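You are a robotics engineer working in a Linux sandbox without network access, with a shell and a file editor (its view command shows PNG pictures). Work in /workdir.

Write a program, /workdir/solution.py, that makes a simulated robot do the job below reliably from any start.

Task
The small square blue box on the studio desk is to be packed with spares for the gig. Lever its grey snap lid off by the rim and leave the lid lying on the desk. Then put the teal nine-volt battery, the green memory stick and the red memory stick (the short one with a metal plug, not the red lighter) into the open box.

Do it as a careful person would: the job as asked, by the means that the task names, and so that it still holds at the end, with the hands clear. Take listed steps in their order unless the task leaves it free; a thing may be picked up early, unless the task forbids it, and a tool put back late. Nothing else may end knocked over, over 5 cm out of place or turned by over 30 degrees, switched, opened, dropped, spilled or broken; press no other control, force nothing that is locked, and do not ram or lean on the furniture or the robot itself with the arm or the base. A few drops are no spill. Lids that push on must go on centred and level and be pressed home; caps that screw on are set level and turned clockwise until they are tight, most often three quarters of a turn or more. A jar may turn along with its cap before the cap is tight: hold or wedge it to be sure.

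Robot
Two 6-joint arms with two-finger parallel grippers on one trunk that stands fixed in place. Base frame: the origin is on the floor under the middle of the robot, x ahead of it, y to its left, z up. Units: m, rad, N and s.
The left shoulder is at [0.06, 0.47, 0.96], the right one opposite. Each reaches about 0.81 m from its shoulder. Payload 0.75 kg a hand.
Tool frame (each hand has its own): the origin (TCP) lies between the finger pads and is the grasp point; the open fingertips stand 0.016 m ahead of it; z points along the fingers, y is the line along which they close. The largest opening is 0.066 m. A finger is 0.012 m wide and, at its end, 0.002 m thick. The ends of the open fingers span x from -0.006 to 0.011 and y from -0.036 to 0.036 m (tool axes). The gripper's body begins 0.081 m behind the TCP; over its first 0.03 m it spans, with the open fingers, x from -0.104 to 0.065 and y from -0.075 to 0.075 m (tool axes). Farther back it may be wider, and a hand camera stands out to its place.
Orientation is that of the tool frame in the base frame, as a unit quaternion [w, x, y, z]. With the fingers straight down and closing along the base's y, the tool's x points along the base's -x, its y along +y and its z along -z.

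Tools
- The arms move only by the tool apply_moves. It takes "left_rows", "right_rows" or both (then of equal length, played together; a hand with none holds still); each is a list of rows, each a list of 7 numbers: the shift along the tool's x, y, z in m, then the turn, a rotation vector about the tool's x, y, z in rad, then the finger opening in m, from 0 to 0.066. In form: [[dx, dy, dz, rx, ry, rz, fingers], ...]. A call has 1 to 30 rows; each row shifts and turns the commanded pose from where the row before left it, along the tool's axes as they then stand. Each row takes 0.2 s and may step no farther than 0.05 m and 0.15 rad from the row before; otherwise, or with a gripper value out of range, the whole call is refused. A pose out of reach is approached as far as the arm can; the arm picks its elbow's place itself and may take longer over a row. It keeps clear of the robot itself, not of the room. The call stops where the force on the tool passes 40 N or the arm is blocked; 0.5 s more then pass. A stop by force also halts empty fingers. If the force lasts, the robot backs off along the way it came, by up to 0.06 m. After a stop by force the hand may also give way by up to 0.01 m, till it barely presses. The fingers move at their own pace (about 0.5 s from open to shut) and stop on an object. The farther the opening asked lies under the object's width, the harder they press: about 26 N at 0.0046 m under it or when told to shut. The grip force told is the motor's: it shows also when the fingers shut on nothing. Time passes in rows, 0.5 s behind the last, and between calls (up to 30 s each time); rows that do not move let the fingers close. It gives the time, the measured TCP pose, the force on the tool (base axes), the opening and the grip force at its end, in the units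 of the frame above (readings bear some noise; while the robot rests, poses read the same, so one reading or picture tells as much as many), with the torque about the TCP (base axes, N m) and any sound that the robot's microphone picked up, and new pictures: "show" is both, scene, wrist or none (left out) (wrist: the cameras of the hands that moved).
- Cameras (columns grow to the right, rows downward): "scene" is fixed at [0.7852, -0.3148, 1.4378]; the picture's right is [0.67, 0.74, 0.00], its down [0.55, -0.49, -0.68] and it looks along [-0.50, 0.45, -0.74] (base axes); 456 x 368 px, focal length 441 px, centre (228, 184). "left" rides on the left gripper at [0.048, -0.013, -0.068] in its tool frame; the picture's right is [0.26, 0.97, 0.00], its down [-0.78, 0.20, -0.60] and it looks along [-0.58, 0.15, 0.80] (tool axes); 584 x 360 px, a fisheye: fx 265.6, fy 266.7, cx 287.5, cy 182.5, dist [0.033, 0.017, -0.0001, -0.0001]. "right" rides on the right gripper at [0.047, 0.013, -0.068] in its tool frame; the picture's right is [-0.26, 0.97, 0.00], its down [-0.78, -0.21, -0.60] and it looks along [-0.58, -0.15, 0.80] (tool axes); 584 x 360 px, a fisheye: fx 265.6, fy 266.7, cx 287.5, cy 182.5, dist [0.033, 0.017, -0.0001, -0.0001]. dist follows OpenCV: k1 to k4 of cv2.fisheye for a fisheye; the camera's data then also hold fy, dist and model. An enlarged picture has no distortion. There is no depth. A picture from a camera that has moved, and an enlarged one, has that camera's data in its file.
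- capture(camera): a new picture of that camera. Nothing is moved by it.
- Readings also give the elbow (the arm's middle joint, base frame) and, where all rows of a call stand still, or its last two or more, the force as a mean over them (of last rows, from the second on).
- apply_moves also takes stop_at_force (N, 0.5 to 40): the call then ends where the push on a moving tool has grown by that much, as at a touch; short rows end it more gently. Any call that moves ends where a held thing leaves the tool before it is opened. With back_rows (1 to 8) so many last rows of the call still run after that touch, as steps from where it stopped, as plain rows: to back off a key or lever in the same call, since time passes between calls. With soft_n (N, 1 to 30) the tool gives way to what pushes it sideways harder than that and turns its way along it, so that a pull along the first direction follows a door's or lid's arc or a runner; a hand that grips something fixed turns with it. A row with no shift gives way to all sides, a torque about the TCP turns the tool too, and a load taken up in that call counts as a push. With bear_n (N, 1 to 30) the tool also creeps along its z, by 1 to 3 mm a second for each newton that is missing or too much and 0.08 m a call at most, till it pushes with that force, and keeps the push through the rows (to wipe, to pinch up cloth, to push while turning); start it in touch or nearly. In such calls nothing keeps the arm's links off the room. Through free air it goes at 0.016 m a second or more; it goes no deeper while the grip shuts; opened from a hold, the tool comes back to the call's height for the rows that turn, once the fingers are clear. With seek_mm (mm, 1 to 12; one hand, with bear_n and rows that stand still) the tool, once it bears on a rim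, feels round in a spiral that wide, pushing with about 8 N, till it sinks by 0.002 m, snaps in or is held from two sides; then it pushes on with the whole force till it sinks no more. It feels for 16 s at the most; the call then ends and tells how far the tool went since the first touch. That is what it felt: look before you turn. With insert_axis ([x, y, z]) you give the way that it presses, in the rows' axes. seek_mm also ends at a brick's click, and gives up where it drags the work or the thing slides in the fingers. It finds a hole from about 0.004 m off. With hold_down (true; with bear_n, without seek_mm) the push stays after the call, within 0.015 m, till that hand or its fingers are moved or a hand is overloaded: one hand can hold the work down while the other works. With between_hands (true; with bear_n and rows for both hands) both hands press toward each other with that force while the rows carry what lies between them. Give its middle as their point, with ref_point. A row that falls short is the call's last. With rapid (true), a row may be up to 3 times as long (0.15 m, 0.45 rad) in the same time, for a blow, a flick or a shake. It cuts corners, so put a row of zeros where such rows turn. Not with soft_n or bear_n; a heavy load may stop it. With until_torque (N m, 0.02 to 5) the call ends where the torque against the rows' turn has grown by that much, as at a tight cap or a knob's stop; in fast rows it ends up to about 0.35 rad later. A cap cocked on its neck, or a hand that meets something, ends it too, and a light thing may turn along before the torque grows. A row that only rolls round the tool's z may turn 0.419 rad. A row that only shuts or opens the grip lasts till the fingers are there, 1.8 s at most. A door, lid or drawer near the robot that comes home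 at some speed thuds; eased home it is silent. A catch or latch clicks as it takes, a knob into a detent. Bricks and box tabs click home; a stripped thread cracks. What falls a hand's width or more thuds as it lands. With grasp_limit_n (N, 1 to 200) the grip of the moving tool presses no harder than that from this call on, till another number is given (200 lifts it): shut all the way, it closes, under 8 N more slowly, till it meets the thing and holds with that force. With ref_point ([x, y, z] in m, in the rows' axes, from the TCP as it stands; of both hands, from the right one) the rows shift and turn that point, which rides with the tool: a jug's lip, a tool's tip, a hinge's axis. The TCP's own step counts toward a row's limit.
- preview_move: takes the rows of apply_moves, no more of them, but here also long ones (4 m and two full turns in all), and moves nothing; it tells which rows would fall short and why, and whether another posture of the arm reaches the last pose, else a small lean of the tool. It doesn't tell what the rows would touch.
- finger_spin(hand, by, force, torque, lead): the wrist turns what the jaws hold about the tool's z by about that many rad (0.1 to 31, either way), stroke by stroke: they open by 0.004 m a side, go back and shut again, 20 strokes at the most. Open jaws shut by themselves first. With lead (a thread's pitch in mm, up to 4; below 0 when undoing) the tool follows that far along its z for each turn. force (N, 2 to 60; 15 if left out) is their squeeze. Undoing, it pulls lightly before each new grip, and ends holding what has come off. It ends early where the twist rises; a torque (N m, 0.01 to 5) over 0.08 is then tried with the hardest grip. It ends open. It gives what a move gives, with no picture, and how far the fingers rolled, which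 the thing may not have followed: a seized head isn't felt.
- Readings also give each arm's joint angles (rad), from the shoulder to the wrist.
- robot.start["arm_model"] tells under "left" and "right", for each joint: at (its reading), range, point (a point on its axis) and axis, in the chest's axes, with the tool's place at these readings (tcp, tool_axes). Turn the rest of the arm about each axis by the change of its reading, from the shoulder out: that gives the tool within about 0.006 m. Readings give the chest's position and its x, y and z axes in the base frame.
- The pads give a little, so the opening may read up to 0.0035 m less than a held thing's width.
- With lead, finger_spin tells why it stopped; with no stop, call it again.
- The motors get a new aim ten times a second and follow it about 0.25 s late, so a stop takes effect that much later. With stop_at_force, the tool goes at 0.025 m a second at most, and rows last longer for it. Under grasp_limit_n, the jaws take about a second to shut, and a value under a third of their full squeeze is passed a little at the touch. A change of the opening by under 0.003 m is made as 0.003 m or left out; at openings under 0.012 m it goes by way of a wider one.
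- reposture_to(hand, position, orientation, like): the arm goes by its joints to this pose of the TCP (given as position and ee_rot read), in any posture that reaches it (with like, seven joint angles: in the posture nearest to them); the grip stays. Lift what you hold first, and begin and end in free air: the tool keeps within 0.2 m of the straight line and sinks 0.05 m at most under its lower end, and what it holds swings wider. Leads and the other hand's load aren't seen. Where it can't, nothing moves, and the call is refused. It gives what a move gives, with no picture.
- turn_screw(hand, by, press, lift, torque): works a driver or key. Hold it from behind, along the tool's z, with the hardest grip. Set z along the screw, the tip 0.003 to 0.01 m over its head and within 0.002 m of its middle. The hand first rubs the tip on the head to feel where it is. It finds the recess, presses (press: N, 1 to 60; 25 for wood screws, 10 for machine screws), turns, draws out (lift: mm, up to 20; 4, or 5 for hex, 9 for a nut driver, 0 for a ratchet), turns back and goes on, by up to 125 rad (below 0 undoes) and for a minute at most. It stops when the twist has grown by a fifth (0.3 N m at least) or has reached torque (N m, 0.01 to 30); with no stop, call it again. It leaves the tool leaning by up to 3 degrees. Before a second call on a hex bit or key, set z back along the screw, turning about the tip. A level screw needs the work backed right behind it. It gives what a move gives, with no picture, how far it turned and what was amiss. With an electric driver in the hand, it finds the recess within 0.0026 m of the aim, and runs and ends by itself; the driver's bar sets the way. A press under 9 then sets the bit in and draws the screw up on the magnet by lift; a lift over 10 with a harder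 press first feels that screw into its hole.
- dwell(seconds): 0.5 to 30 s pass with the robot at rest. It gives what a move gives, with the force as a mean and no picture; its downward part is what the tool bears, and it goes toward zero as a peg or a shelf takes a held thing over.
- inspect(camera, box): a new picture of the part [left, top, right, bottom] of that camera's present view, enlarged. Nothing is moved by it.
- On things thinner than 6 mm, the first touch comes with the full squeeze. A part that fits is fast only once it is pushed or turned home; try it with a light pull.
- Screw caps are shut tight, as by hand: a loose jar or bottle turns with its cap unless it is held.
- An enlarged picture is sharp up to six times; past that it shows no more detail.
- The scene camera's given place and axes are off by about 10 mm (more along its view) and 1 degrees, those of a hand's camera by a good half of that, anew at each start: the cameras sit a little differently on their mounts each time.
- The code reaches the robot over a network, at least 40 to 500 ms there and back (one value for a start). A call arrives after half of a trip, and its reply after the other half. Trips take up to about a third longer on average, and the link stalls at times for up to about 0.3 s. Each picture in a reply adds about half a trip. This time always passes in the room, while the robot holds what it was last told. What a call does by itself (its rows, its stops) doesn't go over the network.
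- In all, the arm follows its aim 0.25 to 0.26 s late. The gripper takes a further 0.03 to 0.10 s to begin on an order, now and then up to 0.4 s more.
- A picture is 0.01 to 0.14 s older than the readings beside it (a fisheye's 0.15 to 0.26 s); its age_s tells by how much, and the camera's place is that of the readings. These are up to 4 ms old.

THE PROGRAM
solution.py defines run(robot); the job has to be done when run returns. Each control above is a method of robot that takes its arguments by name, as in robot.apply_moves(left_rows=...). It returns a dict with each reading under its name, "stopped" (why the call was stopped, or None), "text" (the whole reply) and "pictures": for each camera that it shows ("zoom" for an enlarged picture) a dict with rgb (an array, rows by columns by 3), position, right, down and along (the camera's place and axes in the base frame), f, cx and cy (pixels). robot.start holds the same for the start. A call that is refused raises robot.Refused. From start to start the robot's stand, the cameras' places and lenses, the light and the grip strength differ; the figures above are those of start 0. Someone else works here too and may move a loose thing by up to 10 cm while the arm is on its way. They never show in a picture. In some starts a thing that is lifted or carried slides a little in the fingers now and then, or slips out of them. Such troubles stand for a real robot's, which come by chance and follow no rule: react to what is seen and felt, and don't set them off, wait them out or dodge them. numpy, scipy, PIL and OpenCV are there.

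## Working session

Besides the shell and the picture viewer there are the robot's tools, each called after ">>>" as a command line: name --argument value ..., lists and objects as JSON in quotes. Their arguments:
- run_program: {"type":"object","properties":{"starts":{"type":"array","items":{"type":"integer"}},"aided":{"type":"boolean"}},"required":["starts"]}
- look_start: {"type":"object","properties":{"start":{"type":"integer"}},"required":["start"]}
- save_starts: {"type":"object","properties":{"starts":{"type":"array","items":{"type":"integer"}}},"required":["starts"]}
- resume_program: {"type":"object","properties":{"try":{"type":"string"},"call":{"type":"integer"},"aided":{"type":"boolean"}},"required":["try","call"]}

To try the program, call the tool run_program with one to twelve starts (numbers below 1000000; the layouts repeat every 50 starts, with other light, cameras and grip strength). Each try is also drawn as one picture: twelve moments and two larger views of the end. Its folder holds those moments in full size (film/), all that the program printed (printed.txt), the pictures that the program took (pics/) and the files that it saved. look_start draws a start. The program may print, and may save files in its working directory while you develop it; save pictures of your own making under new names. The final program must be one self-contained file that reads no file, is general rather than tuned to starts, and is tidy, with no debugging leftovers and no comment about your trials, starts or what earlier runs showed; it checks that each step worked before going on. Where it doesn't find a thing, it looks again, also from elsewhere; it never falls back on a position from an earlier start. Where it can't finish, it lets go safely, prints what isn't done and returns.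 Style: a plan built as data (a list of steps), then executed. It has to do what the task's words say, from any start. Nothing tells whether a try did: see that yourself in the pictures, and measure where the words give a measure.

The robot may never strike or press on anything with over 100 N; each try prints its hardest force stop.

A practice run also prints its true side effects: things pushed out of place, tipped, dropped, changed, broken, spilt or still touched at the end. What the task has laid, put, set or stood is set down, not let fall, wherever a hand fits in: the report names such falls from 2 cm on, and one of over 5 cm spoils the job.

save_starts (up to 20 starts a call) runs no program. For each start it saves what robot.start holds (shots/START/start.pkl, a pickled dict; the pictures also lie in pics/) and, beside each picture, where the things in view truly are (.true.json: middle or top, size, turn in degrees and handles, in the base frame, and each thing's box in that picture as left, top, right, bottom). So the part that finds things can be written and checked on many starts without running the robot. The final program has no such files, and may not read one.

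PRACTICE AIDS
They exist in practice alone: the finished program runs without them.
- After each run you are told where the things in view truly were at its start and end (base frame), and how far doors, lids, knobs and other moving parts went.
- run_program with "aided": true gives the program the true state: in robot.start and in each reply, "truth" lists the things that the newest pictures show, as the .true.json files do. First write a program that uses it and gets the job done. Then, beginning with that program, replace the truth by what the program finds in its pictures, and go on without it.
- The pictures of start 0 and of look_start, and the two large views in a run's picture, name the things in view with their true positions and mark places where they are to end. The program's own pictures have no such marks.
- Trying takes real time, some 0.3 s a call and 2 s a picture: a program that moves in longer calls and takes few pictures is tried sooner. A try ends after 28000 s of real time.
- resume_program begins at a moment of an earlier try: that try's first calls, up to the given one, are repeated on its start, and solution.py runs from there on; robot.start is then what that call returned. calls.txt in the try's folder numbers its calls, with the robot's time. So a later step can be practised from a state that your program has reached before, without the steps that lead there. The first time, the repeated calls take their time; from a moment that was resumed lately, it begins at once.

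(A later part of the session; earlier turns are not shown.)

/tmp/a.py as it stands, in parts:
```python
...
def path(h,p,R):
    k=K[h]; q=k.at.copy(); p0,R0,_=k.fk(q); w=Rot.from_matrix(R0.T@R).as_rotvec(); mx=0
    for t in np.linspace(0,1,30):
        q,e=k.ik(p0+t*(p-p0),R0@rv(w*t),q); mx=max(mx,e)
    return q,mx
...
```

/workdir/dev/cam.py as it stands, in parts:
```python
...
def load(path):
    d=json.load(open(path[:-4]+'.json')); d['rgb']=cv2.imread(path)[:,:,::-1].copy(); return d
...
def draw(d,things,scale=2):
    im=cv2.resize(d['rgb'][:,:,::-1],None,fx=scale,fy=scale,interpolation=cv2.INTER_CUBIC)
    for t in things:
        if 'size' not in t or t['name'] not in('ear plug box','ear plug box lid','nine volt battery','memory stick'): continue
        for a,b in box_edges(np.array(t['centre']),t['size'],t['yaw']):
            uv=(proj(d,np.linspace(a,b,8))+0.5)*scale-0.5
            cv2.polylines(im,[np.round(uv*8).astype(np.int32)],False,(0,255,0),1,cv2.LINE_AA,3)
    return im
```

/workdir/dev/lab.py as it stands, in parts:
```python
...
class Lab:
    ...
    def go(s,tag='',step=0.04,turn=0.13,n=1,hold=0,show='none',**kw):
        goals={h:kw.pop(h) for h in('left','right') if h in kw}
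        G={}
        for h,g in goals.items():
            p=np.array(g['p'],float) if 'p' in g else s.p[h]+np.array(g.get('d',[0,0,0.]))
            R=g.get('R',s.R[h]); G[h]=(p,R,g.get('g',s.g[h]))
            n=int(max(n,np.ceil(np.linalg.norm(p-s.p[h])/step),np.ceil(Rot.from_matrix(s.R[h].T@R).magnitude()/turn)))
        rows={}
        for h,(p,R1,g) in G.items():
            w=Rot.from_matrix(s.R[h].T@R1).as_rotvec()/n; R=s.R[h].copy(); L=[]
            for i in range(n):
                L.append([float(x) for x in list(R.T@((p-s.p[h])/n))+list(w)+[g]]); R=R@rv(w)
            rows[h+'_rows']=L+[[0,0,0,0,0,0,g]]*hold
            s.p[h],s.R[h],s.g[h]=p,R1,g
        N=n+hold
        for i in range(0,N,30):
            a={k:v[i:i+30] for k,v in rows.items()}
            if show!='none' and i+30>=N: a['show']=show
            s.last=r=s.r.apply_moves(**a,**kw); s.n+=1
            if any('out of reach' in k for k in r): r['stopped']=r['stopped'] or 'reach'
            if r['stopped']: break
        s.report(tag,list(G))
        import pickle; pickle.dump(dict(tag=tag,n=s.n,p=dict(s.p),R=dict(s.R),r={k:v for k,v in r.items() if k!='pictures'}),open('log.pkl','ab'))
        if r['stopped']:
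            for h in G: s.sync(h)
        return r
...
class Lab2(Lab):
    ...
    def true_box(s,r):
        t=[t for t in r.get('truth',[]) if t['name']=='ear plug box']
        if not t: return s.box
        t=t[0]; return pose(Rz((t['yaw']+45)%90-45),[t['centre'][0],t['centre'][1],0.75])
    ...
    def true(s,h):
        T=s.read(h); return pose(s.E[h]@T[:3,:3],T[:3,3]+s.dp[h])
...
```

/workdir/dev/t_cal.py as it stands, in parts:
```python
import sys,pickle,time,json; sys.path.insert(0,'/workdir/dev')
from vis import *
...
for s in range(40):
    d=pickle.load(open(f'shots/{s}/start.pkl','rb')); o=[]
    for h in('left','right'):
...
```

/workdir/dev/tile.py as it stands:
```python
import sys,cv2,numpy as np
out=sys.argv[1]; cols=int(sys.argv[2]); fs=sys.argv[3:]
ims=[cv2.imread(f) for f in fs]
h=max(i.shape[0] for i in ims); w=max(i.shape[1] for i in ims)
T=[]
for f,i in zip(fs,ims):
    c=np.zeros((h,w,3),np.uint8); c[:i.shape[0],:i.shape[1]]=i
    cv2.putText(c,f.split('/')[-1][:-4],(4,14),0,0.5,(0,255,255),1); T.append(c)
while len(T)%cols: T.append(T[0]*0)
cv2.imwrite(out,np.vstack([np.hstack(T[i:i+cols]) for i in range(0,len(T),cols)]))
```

```bash
cd /workdir; d=$(ls -d runs/*|tail -1); grep -v "box lid" $d/printed.txt | cut -c1-230 | head -60; python3 dev/tile.py viz/t.png 3 $(ls $d/pics/*right.png | tail -30 | head -12)
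```

```text
[28] look t=41.9  
    r p=[ 0.4922 -0.1448  0.9099] lag=[-0.4 -1.   3.8] rot=[ 0.6 -0.1 -0.2] F=[-20.2, -16.7, -3.2] w=0.0515 ff=0.0
[29] pre t=43.4  
    r p=[ 0.5034 -0.1407  0.8545] lag=[0.8 3.1 8.4] rot=[ 0.9 -0.6 -0.3] F=[4.7, 3.8, 5.9] w=0.0515 ff=0.1
[30] down t=45.2  
    r p=[ 0.5021 -0.1443  0.8037] lag=[0.2 2.7 6.1] rot=[ 0.5 -0.2  0.1] F=[-12.7, -7.9, 2.9] w=0.0515 ff=0.0
[31] shut t=46.7  
    r p=[ 0.502  -0.1449  0.8033] lag=[0.1 2.1 5.7] rot=[ 0.3 -0.1  0.2] F=[-18.3, -13.8, 3.2] w=0.0257 ff=28.9
[32] up t=48.3  
    r p=[ 0.4972 -0.1489  0.846 ] lag=[ -4.7  -1.9 -21.6] rot=[-1.4  2.2  0.2] F=[-0.2, -1.0, -9.4] w=0.0257 ff=28.7
[33] hover t=51.3  
    r p=[0.4365 0.0372 0.8849] lag=[-0.4 -3.2  1.3] rot=[-0.5  0.3 -0.4] F=[-12.9, -16.7, -0.5] w=0.0257 ff=28.9
    see right q=0.38/78 inbox=[ -2.8 -38.5 135. ] dp=[3.7 3.2 0.1] E=[-3.8  0.9  5.9]
[34] hover t=52.9  
    r p=[0.4432 0.06   0.8507] lag=[ 0.  -2.7  3. ] rot=[-0.6  0.3 -0.1] F=[-15.0, -19.5, 1.7] w=0.0257 ff=28.8
    see right q=0.45/101 inbox=[ -1.3 -17.6 103.9] dp=[-2.6  1.3  3.2] E=[-3.2 -0.3  4. ]
[35] in t=55.4  
    r p=[0.4538 0.0873 0.8067] lag=[ 3.8  1.2 14. ] rot=[ 0.6 -0.5 -0.1] F=[-17.2, -22.5, 6.7] w=0.0248 ff=26.3
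     [('ear pl', [0.444, 0.082, 0.771], -87.0, 0), ('nine v', [0.446, 0.074, 0.796], -19.0, 10), ('memory', [0.426, -0.08, 0.787], -90.0, 0), ('memory', [0.516, -0.07, 0.787], -90.0, 0)]
[36] open t=56.7  
    r p=[0.453  0.0861 0.7996] lag=[ 3.  -0.   6.9] rot=[ 0.1 -0.3 -0.2] F=[-5.5, -8.8, 5.1] w=0.0319 ff=0.1
     [('ear pl', [0.445, 0.073, 0.771], -88.0, 0), ('nine v', [0.443, 0.07, 0.762], 1.0, 0), ('memory', [0.426, -0.08, 0.787], -90.0, 0), ('memory', [0.516, -0.07, 0.787], -90.0, 0)]
[37] out t=59.1  
    r p=[0.4367 0.0535 0.8635] lag=[ -1.4   0.3 -19.9] rot=[-1.4  0.9 -0.1] F=[17.3, 22.7, -4.6] w=0.0319 ff=0.1
     [('ear pl', [0.441, 0.068, 0.771], -86.0, 0), ('nine v', [0.439, 0.065, 0.762], 2.0, 0), ('memory', [0.426, -0.08, 0.787], -90.0, 0), ('memory', [0.516, -0.07, 0.787], -90.0, 0)]
    see right q=0.74/165 inbox=[ -6.6 -12.2 112.4] dp=[-1.5  1.8 -1.1] E=[-2.3 -1.7  3.7]
[38] look t=62.3  
    r p=[ 0.4914 -0.0706  0.9047] lag=[-1.6  1.2  4.5] rot=[0.2 0.2 0.4] F=[-20.3, -20.2, -3.0] w=0.044 ff=0.1
[39] pre t=63.7  
    r p=[ 0.5166 -0.0707  0.847 ] lag=[-1.9  1.1  4.7] rot=[ 0.   0.3 -0.2] F=[-22.0, -20.5, 0.4] w=0.044 ff=0.0
[40] down t=65.3  
    r p=[ 0.5294 -0.0721  0.8027] lag=[-1.4  0.9  3.8] rot=[ 0.   0.4 -0.2] F=[-22.6, -20.1, 2.2] w=0.044 ff=0.0
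[41] shut t=66.3  
    r p=[ 0.5309 -0.071   0.8033] lag=[0.1 2.  4.4] rot=[ 0.2  0.1 -0.1] F=[-15.0, -14.1, 2.3] w=0.0 ff=22.5
[42] up t=67.9  
    r p=[ 0.527  -0.0751  0.8443] lag=[ -3.8  -2.1 -24.6] rot=[-1.7  2.  -0.2] F=[-2.4, -2.4, -7.9] w=0.0 ff=23.0
[43] hover t=70.9  
    r p=[0.4342 0.0257 0.8686] lag=[  1.1  -2.  -18.4] rot=[-1.4  1.3 -0.5] F=[16.0, 17.1, -3.9] w=0.0 ff=22.3
    see right q=0.76/160 inbox=[-11.5 -40.  117.6] dp=[-1.8  1.6 -1. ] E=[-2.5 -2.   3.8]
[44] hover t=72.3  
    r p=[0.4392 0.0476 0.8756] lag=[ 1.2 -1.6  5. ] rot=[-0.1 -0.3 -0.1] F=[-17.2, -20.6, 0.3] w=0.0 ff=22.6
    see right q=0.59/127 inbox=[ -2.5 -17.9 127.6] dp=[0.6 2.4 2. ] E=[-3.9  0.4  5.2]
[45] in t=75.2  
    r p=[0.4436 0.0706 0.7954] lag=[ 1.4 -1.4  4.5] rot=[-0.2  0.  -0. ] F=[-14.0, -18.9, 4.9] w=0.0 ff=22.6
     [('ear pl', [0.441, 0.068, 0.771], -86.0, 0), ('nine v', [0.439, 0.065, 0.762], 2.0, 0), ('memory', [0.426, -0.08, 0.787], -90.0, 0), ('memory', [0.482, -0.111, 0.787], -99.0, 0)]
[46] open t=76.7  
    r p=[0.4436 0.071  0.7955] lag=[ 1.4 -1.   4.6] rot=[-0.3 -0.1  0.1] F=[-10.6, -14.8, 3.7] w=0.0239 ff=0.0
     [('ear pl', [0.441, 0.068, 0.771], -86.0, 0), ('nine v', [0.439, 0.065, 0.762], 2.0, 0), ('memory', [0.426, -0.08, 0.787], -90.0, 0), ('memory', [0.482, -0.111, 0.787], -99.0, 0)]
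[47] out t=79.1  
    r p=[0.4287 0.0403 0.8628] lag=[ -1.6   1.2 -18.8] rot=[-1.3  0.8  0.2] F=[15.2, 19.4, -5.0] w=0.0239 ff=0.1
     [('ear pl', [0.436, 0.063, 0.771], -85.0, 0), ('nine v', [0.434, 0.06, 0.762], 4.0, 0), ('memory', [0.426, -0.08, 0.787], -90.0, 0), ('memory', [0.482, -0.111, 0.787], -99.0, 0)]
    see right q=0.50/118 inbox=[ -6.1 -19.8 115. ] dp=[2.9 2.5 2.2] E=[-4.2  2.1  6.3]
[48] look t=82.3  
    r p=[ 0.399  -0.0817  0.8839] lag=[ -1.9   0.7 -13.2] rot=[-1.3  1.   0.3] F=[5.7, 8.8, -6.3] w=0.044 ff=0.1
[49] pre t=83.7  
    r p=[ 0.4239 -0.0825  0.8443] lag=[-2.5 -0.1  5.1] rot=[-0.1  0.2 -0.2] F=[-11.5, -13.6, 1.6] w=0.044 ff=0.0
[50] down t=85.3  
    r p=[ 0.4371 -0.0814  0.8013] lag=[-2.2  0.9  5.9] rot=[0.  0.1 0. ] F=[-14.9, -15.7, 5.7] w=0.044 ff=0.1
[51] shut t=86.8  
    r p=[ 0.4392 -0.0806  0.8011] lag=[-0.1  1.7  5.7] rot=[ 0.5 -0.2  0.1] F=[-3.8, -1.2, 4.9] w=0.017 ff=29.0
```

View /workdir/viz/t.png

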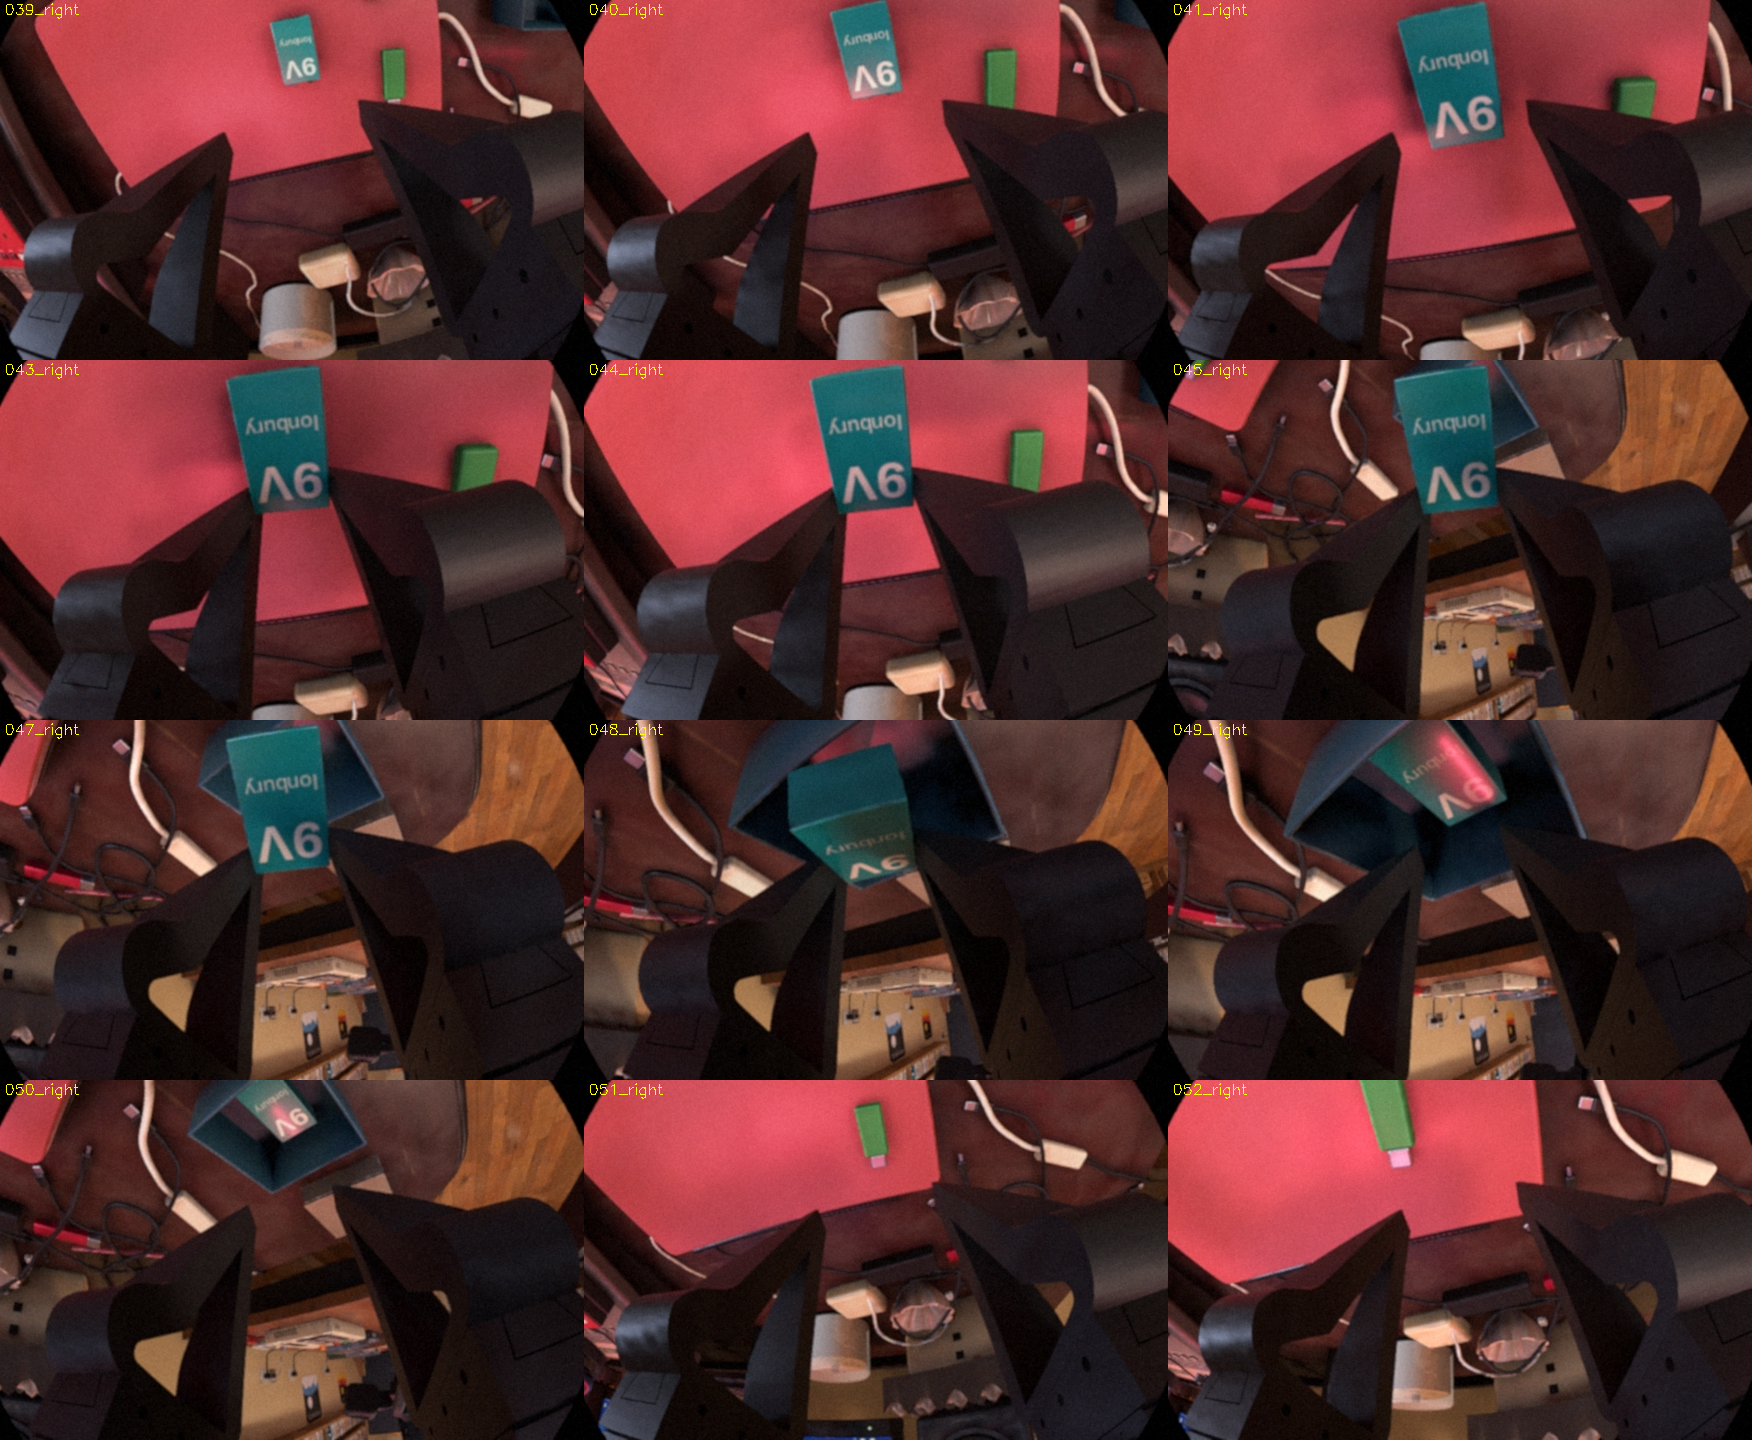

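```bash
cd /workdir; cat > /tmp/c.py <<'EOF'
import json,cv2,numpy as np,glob
import matplotlib; matplotlib.use('Agg'); import matplotlib.pyplot as plt
EOF
python3 /tmp/c.py; cat > /tmp/c.py <<'EOF'
import json,cv2,numpy as np,glob,sys
sys.path.insert(0,'/workdir/dev')
import pickle
from vis import *
im=np.full((900,1100,3),255,np.uint8)
X=lambda a,b:(int(650+a*300),int(450-b*300))
for k in np.arange(-2,2.1,.5):
    cv2.line(im,X(k,-2),X(k,2),(220,)*3); cv2.line(im,X(-3,k),X(2,k),(220,)*3); cv2.putText(im,str(k),X(k,0),0,.4,(0,0,0)); cv2.putText(im,str(k),X(0,k),0,.4,(0,0,0))
def dot(px,col,cam):
    L=np.log(np.median(px.reshape(-1,3),0)+8.); cv2.circle(im,X(L[1]-L[0],L[2]-L[1]),4,col,-1 if cam=='scene' else 1)
for s in range(40):
    st=pickle.load(open(f'shots/{s}/start.pkl','rb'))
    for cam in('scene','left','right'):
        rgb=st['pictures'][cam]['rgb']; T=json.load(open(f'shots/{s}/pics/000_{cam}.true.json'))['things']
        st_=sorted([t for t in T if t['name']=='memory stick'],key=lambda t:t['centre'][1])
        for t in T:
            if 'box' not in t: continue
            l,u,r,d=t['box']; cx,cy=(l+r)//2,(u+d)//2; px=rgb[max(cy-2,0):cy+3,max(cx-2,0):cx+3]
            if px.size==0: continue
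            n=t['name']
            if n=='memory stick':
                red=abs((t['centre'][0]*1000-26)%50)<1
                if px.mean()>30: dot(px,(0,0,255) if red else (0,180,0),cam)
                if red and px.mean()>30: dot(rgb[max(u-6,0):u-1,l:r] if u>6 else px,(200,120,255),cam)
            elif n=='nine volt battery': dot(rgb[u+2:d-2,l+2:r-2],(180,180,0),cam)
            elif n=='ear plug box lid' and px.mean()>45: dot(px,(120,120,120),cam)
            elif n=='ear plug box':
                p=rgb[u:d,l:r].reshape(-1,3).astype(float); k=np.log(p[:,2]+8)-np.log(p[:,0]+8); dot(p[k>=np.percentile(k,80)],(255,0,0),cam)
                if cam=='scene': dot(rgb[u:d,r+3:r+12],(30,60,110),cam) if r+12<rgb.shape[1] else 0
            elif n=='lighter': dot(px,(0,0,0),cam)
cv2.imwrite('viz/t.png',im)
EOF
python3 /tmp/c.py
```

```text
Traceback (most recent call last):
  File "/tmp/c.py", line 2, in <module>
    import matplotlib; matplotlib.use('Agg'); import matplotlib.pyplot as plt
    ^^^^^^^^^^^^^^^^^
ModuleNotFoundError: No module named 'matplotlib'
Traceback (most recent call last):
  File "/tmp/c.py", line 28, in <module>
    p=rgb[u:d,l:r].reshape(-1,3).astype(float); k=np.log(p[:,2]+8)-np.log(p[:,0]+8); dot(p[k>=np.percentile(k,80)],(255,0,0),cam)
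                                                                                              ~~~~~~~~~~~~~^^^^^^
IndexError: index -1 is out of bounds for axis 0 with size 0
```

View /workdir/viz/t.png

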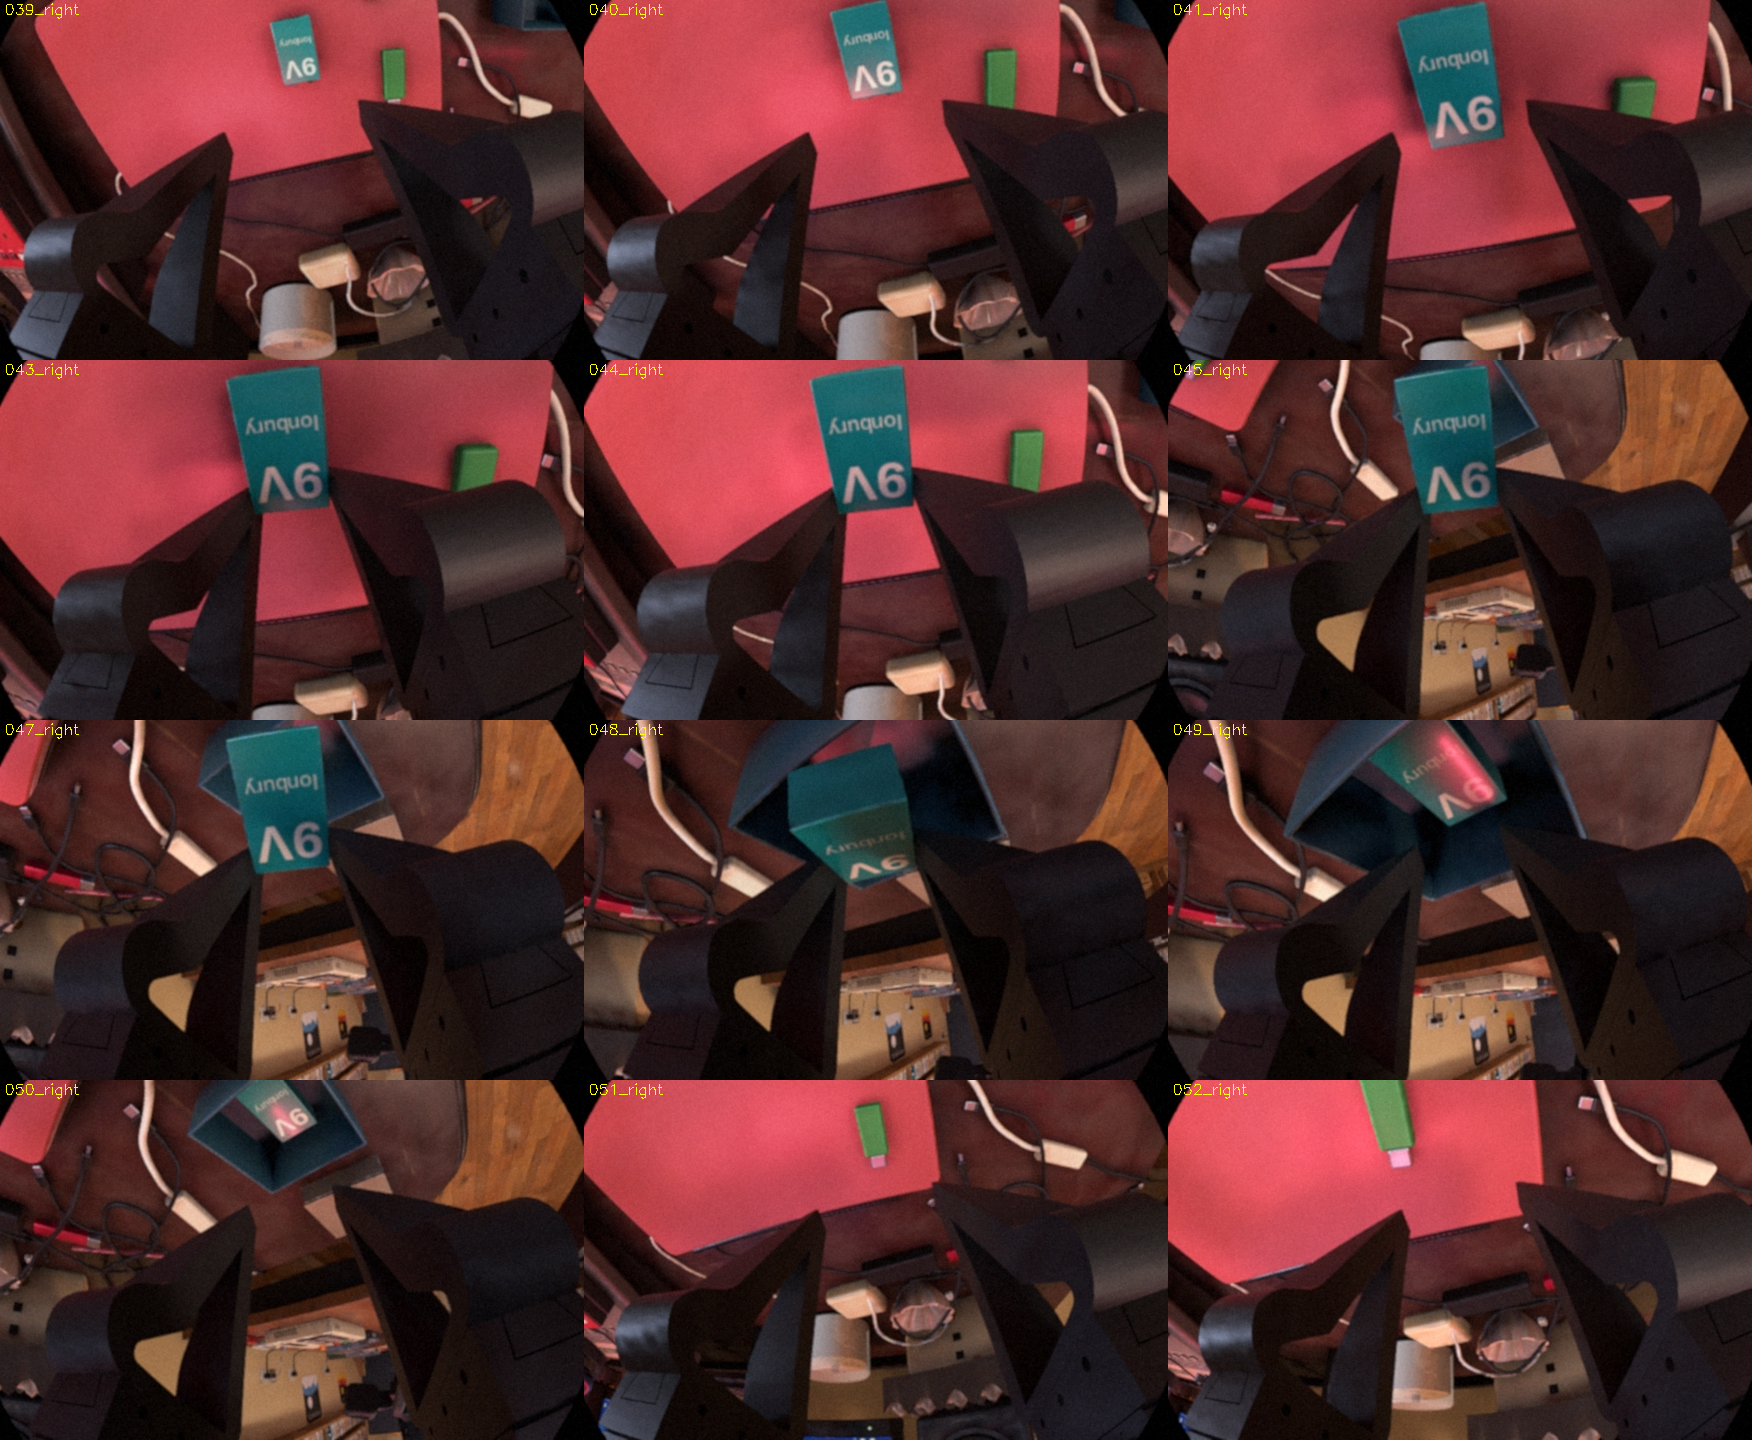

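```bash
cd /workdir; ls; ls dev runs; cat dev/vis.py
```

```text
dev
pics
runs
shots
solution.py
start0
viz
dev:
__pycache__
cam.py
fingerfit.py
kin.py
lab.py
montage.py
t_cal.py
tile.py
vis.py

runs:
002_start1
004_start0
005_start0
006_start0
007_start0
007_start4
008_start0
009_start0
010_start0
011_start2
012_start2
013_start5
014_start5
015_start5
016_start5
017_start5
018_start2
019_start5
020_start5
021_start5
022_start5
import numpy as np, cv2
from scipy.optimize import least_squares
from scipy.spatial.transform import Rotation as Rot

def unit(v):
    v=np.asarray(v,float); return v/np.linalg.norm(v,axis=-1,keepdims=True)
def turn(v): return Rot.from_rotvec(v).as_matrix()
def pose(R=None,p=(0,0,0)):
    T=np.eye(4); T[:3,3]=p
    if R is not None: T[:3,:3]=R
    return T
def inv(T): return pose(T[:3,:3].T,-T[:3,:3].T@T[:3,3])
def apply(T,P): return np.asarray(P)@T[:3,:3].T+T[:3,3]
def nudge(T,x): return pose(turn(x[3:])@T[:3,:3],T[:3,3]+x[:3])

class View:
    def __init__(self,pic):
        self.rgb=np.asarray(pic['rgb'],np.uint8); self.h,self.w=self.rgb.shape[:2]
        self.f=np.array([pic['f'],pic.get('fy',pic['f'])],float); self.c=np.array([pic['cx'],pic['cy']],float)
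        self.k=np.array(pic['dist'],float) if pic.get('model')=='fisheye' else None
        u,_,v=np.linalg.svd(np.array([pic['right'],pic['down'],pic['along']],float).T)
        self.told=pose(u@v,pic['position'])
        self.tone=cv2.GaussianBlur(np.sqrt(self.rgb.astype(np.float32)+4),(0,0),0.7)
    def project(self,P):
        if self.k is None: return self.c+self.f*P[...,:2]/np.maximum(P[...,2:],1e-4)
        r=np.linalg.norm(P[...,:2],axis=-1,keepdims=True)+1e-12
        t=np.arctan2(r,P[...,2:]); t2=t*t; k=self.k
        return self.c+self.f*P[...,:2]/r*t*(1+t2*(k[0]+t2*(k[1]+t2*(k[2]+t2*k[3]))))
    def rays(self,uv):
        q=(np.asarray(uv,float)-self.c)/self.f
        if self.k is None: return unit(np.concatenate([q,np.ones_like(q[...,:1])],-1))
        d=np.linalg.norm(q,axis=-1,keepdims=True)+1e-12; t=d.copy(); k=self.k
        for _ in range(8):
            t2=t*t; t=d/(1+t2*(k[0]+t2*(k[1]+t2*(k[2]+t2*k[3]))))
        return np.concatenate([q/d*np.sin(t),np.cos(t)],-1)
    def inside(self,uv,m=3):
        ok=(uv[...,0]>m)&(uv[...,0]<self.w-1-m)&(uv[...,1]>m)&(uv[...,1]<self.h-1-m)
        if self.k is not None: ok&=np.linalg.norm((uv-self.c)/self.f,axis=-1)<1.13
        return ok
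    def sample(self,uv,img=None):
        img=self.tone if img is None else img
        flat=np.asarray(uv,np.float32).reshape(-1,2); n=len(flat)
        flat=np.concatenate([flat,np.zeros((-n%1024,2),np.float32)]).reshape(-1,1024,2)
        out=cv2.remap(img,flat,None,cv2.INTER_LINEAR,borderMode=cv2.BORDER_REPLICATE)
        return out.reshape((-1,)+img.shape[2:])[:n].reshape(uv.shape[:-1]+img.shape[2:])
    def normals(self,P,D):
        uv=self.project(P); t=self.project(P+1e-4*D)-uv
        t/=np.linalg.norm(t,axis=-1,keepdims=True)+1e-12
        return uv,np.stack([-t[...,1],t[...,0]],-1)
    def step(self,uv,n,gap=1.0):
        return self.sample(uv+gap*n)-self.sample(uv-gap*n)
    def nearest_edges(self,uv,n,reach):
        s=np.arange(-reach-1.5,reach+1.51,0.5); t=np.stack([n[:,1],-n[:,0]],-1)
        line=uv[:,None]+s[None,:,None]*n[:,None]
        prof=sum(self.sample(line+o*t[:,None]) for o in(-1.5,0,1.5))/3
        g=np.linalg.norm(prof[:,4:]-prof[:,:-4],axis=2); s=s[2:-2]
        peak=(g[:,1:-1]>=g[:,:-2])&(g[:,1:-1]>=g[:,2:])
        merit=peak*np.sqrt(g[:,1:-1])*np.exp(-0.5*(s[1:-1]/reach)**2)
        i=merit.argmax(1)+1; k=np.arange(len(i)); a,b,c=g[k,i-1],g[k,i],g[k,i+1]
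        return s[i]+np.clip(0.25*(a-c)/(a-2*b+c-1e-9),-.25,.25),b*peak.any(1)

TIP_Z=0.016; TIP_X=(-0.0025,0.0078)
def finger_edges(w,eye):
    L=[]
    for side in(-1,1):
        a=np.array([TIP_X[1],w/2-0.0001,TIP_Z]); b=np.array([TIP_X[0],w/2-0.0001,TIP_Z])
        out=np.array([0.198,0.436,-1]); back=np.array([-0.347,0.09,-1]); o=a+[0,0.0003,0]
        S=[(o+0.002*out,o+0.025*out,14)]
        if side*eye[1]<w/2-0.008 and w>0.01: S+=[(.85*a+.15*b,.15*a+.85*b,8),(b+0.002*back,b+0.035*back,14)]
        L+=[(p*[1,side,1],q*[1,side,1],n) for p,q,n in S]
    return np.vstack([np.linspace(p,q,n) for p,q,n in L]),np.vstack([np.tile(unit(q-p),(n,1)) for p,q,n in L])
def cuboid(lo,hi):
    return np.vstack([np.eye(3),-np.eye(3)]),np.r_[hi,-np.asarray(lo,float)]
def finger_solids(w,m=0.0015):
    out=[]
    for s in(-1,1):
        N=np.array([[0,-s,-0.09],[0,s,0.436],[1,0,0.198],[-1,0,0.347],[0,0,1]])
        d=np.array([-w/2,w/2+0.0005,TIP_X[1],-TIP_X[0],0])+N[:,2]*TIP_Z+m
        out.append((N,d))
        y=sorted([s*(w/2+0.002),s*(w/2+0.036)])
        out.append(cuboid([-0.03,y[0],-0.09],[0.030,y[1],-0.034]))
    return out
def hidden(eye,P,solids,slack=3e-4):
    D=P-eye; length=np.linalg.norm(D,axis=1); out=np.zeros(len(P),bool)
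    for N,d in solids:
        rate=D@N.T; room=d-N@eye
        with np.errstate(divide='ignore',invalid='ignore'): t=room/rate
        enter=np.where(rate<0,t,0).max(1); leave=np.where(rate>0,t,np.inf).min(1)
        missed=((rate==0)&(room<0)).any(1)
        out|=~missed&((np.minimum(leave,1)-np.maximum(enter,0))*length>slack)
    return out

def calibrate(views,nominal):
    """views: [(View, opening)] -> camera pose in the tool frame, quality"""
    g=np.arange(-0.017,0.0171,0.001); best=None
    R=nominal[:3,:3]
    offs=np.stack(np.meshgrid(g,g,g[::2],indexing='ij'),-1).reshape(-1,3); score=0
    for v,w in views:
        P,D=finger_edges(w,nominal[:3,3]); P,D=P[::2],D[::2]
        uv,n=v.normals((P[None]-nominal[:3,3]-offs[:,None])@R,D@R)
        gap=2.0*v.f[0]/265
        score=score+np.sqrt(np.minimum(np.linalg.norm(v.step(uv,n,gap),axis=-1),5)).mean(1)
    T=nudge(nominal,np.r_[offs[np.argmax(score)],0,0,0]); x=np.r_[T[:3,3]-nominal[:3,3],0,0,0]
    for reach in(5,3,2,1.5):
        obs=[]
        for v,w in views:
            P,D=finger_edges(w,T[:3,3]); C=inv(T)
            uv,n=v.normals(apply(C,P),D@C[:3,:3].T); s,st=v.nearest_edges(uv,n,reach*v.f[0]/265)
            ok=v.inside(uv)&(st>0.5); obs.append((v,P[ok],(uv+s[:,None]*n)[ok],n[ok],len(P)))
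        def res(x):
            C=inv(nudge(nominal,x))
            return np.concatenate([((v.project(apply(C,P))-q)*n).sum(1) for v,P,q,n,_ in obs]+[x[3:]/0.01*0.4])
        o=least_squares(res,x,loss='cauchy',f_scale=reach/4,x_scale=[1e-3]*3+[1e-2]*3); x=o.x; T=nudge(nominal,x)
    return T,float((abs(o.fun[:-3])<0.7).sum()/sum(b[4] for b in obs))

class Shape:
    def __init__(self,blocks,spacing=0.004):
        P=[];D=[];E=[]
        for lo,hi in blocks:
            lo,hi=np.array(lo,float),np.array(hi,float)
            for ax in range(3):
                n=max(2,int((hi[ax]-lo[ax])/spacing))
                for a in(lo,hi):
                    for b in(lo,hi):
                        q=np.zeros((n,3)); q[:,(ax+1)%3]=a[(ax+1)%3]; q[:,(ax+2)%3]=b[(ax+2)%3]
                        q[:,ax]=lo[ax]+(np.arange(n)+.5)/n*(hi[ax]-lo[ax])
                        P.append(q); D.append(np.tile(np.eye(3)[ax],(n,1))); E.append(np.full(n,len(E)))
        self.P,self.D,self.E=np.vstack(P),np.vstack(D),np.concatenate(E)
        self.solids=[cuboid(lo,hi) for lo,hi in blocks]
BODY=([-.035,-.035,0],[.035,.035,.0421]); LID=([-.036,-.036,.042],[.036,.036,.064])
SHUT=Shape([BODY,LID])

def visible(view,cam,shape,T,w):
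    """cam: camera in tool frame, T: object in tool frame"""
    ok=~hidden(apply(inv(T),cam[:3,3]),shape.P,shape.solids)
    if w is not None: ok&=~hidden(cam[:3,3],apply(T,shape.P),finger_solids(w))
    return ok&view.inside(view.project(apply(inv(cam)@T,shape.P)))
def fit(view,cam,shape,T,w,shift=30,reaches=(6,4,2.5,1.5)):
    z=view.f[0]/265
    if shift:
        ok=visible(view,cam,shape,T,w); C=inv(cam)@T; c=apply(C,shape.P.mean(0))
        best=(-1,T)
        for depth in(0.9,0.95,1,1.05,1.1):
          for yaw in(-0.08,0,0.08):
            K=C@pose(turn([0,0,yaw])); K[:3,3]+=c*(depth-1)
            uv,n=view.normals(apply(K,shape.P[ok]),shape.D[ok]@K[:3,:3].T)
            g=np.arange(-shift,shift+.1,2)*z; d=np.stack(np.meshgrid(g,g),-1).reshape(-1,2)
            sc=np.sqrt(np.minimum(np.linalg.norm(view.step(uv[None]+d[:,None],n[None],1.5*z),axis=-1),4)).mean(1)
            i=sc.argmax()
            if sc[i]>best[0]:
                a=unit(c); b=view.rays(view.project(c)+d[i]); best=(sc[i],cam@pose(turn(np.cross(a,b)))@K)
        T=best[1]
    T0=T; mid=pose(None,shape.P.mean(0)); x=np.zeros(6)
    at=lambda x: nudge(T0@mid,x)@inv(mid)
    for reach in reaches:
        ok=visible(view,cam,shape,T,w); C=inv(cam)@T; P=shape.P[ok]
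        uv,n=view.normals(apply(C,P),shape.D[ok]@C[:3,:3].T); s,st=view.nearest_edges(uv,n,reach*z)
        q=uv+s[:,None]*n; wt=np.clip(st/1.0,0,1)*(st>0.25); ic=inv(cam)
        res=lambda x: np.r_[((view.project(apply(ic@at(x),P))-q)*n).sum(1)*wt/z,x[:3]/0.02*.3,x[3:]/0.08*.3]
        o=least_squares(res,x,loss='cauchy',f_scale=reach/4,x_scale=[1e-3]*3+[1e-2]*3); x=o.x; T=at(x)
    good=(abs(o.fun[:-6])<0.7*wt)
    return T,float(good.mean()),int(good.sum())
def overlay(view,cam,items,w,scale=1):
    im=cv2.resize(view.rgb[:,:,::-1],None,fx=scale,fy=scale,interpolation=cv2.INTER_CUBIC)
    def dots(P,col):
        for u in (view.project(P)+.5)*scale-.5: cv2.circle(im,tuple(int(k) for k in np.round(np.clip(u,-999,9999)*8)),8,col,-1,cv2.LINE_AA,3)
    if w is not None: dots(apply(inv(cam),finger_edges(w,cam[:3,3])[0]),(255,255,0))
    for shape,T in items:
        dots(apply(inv(cam)@T,shape.P[visible(view,cam,shape,T,w)]),(0,255,0))
    return im
def nominal(hand):
    s=1 if hand=='left' else -1
    along=unit([-0.5767,s*0.153,0.8025]); right=np.array([s*0.2575,0.9663,0]); right=unit(right-along*(right@along))
    return pose(np.c_[right,np.cross(along,right),along],[0.0476,-s*0.0127,-0.0678])
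```

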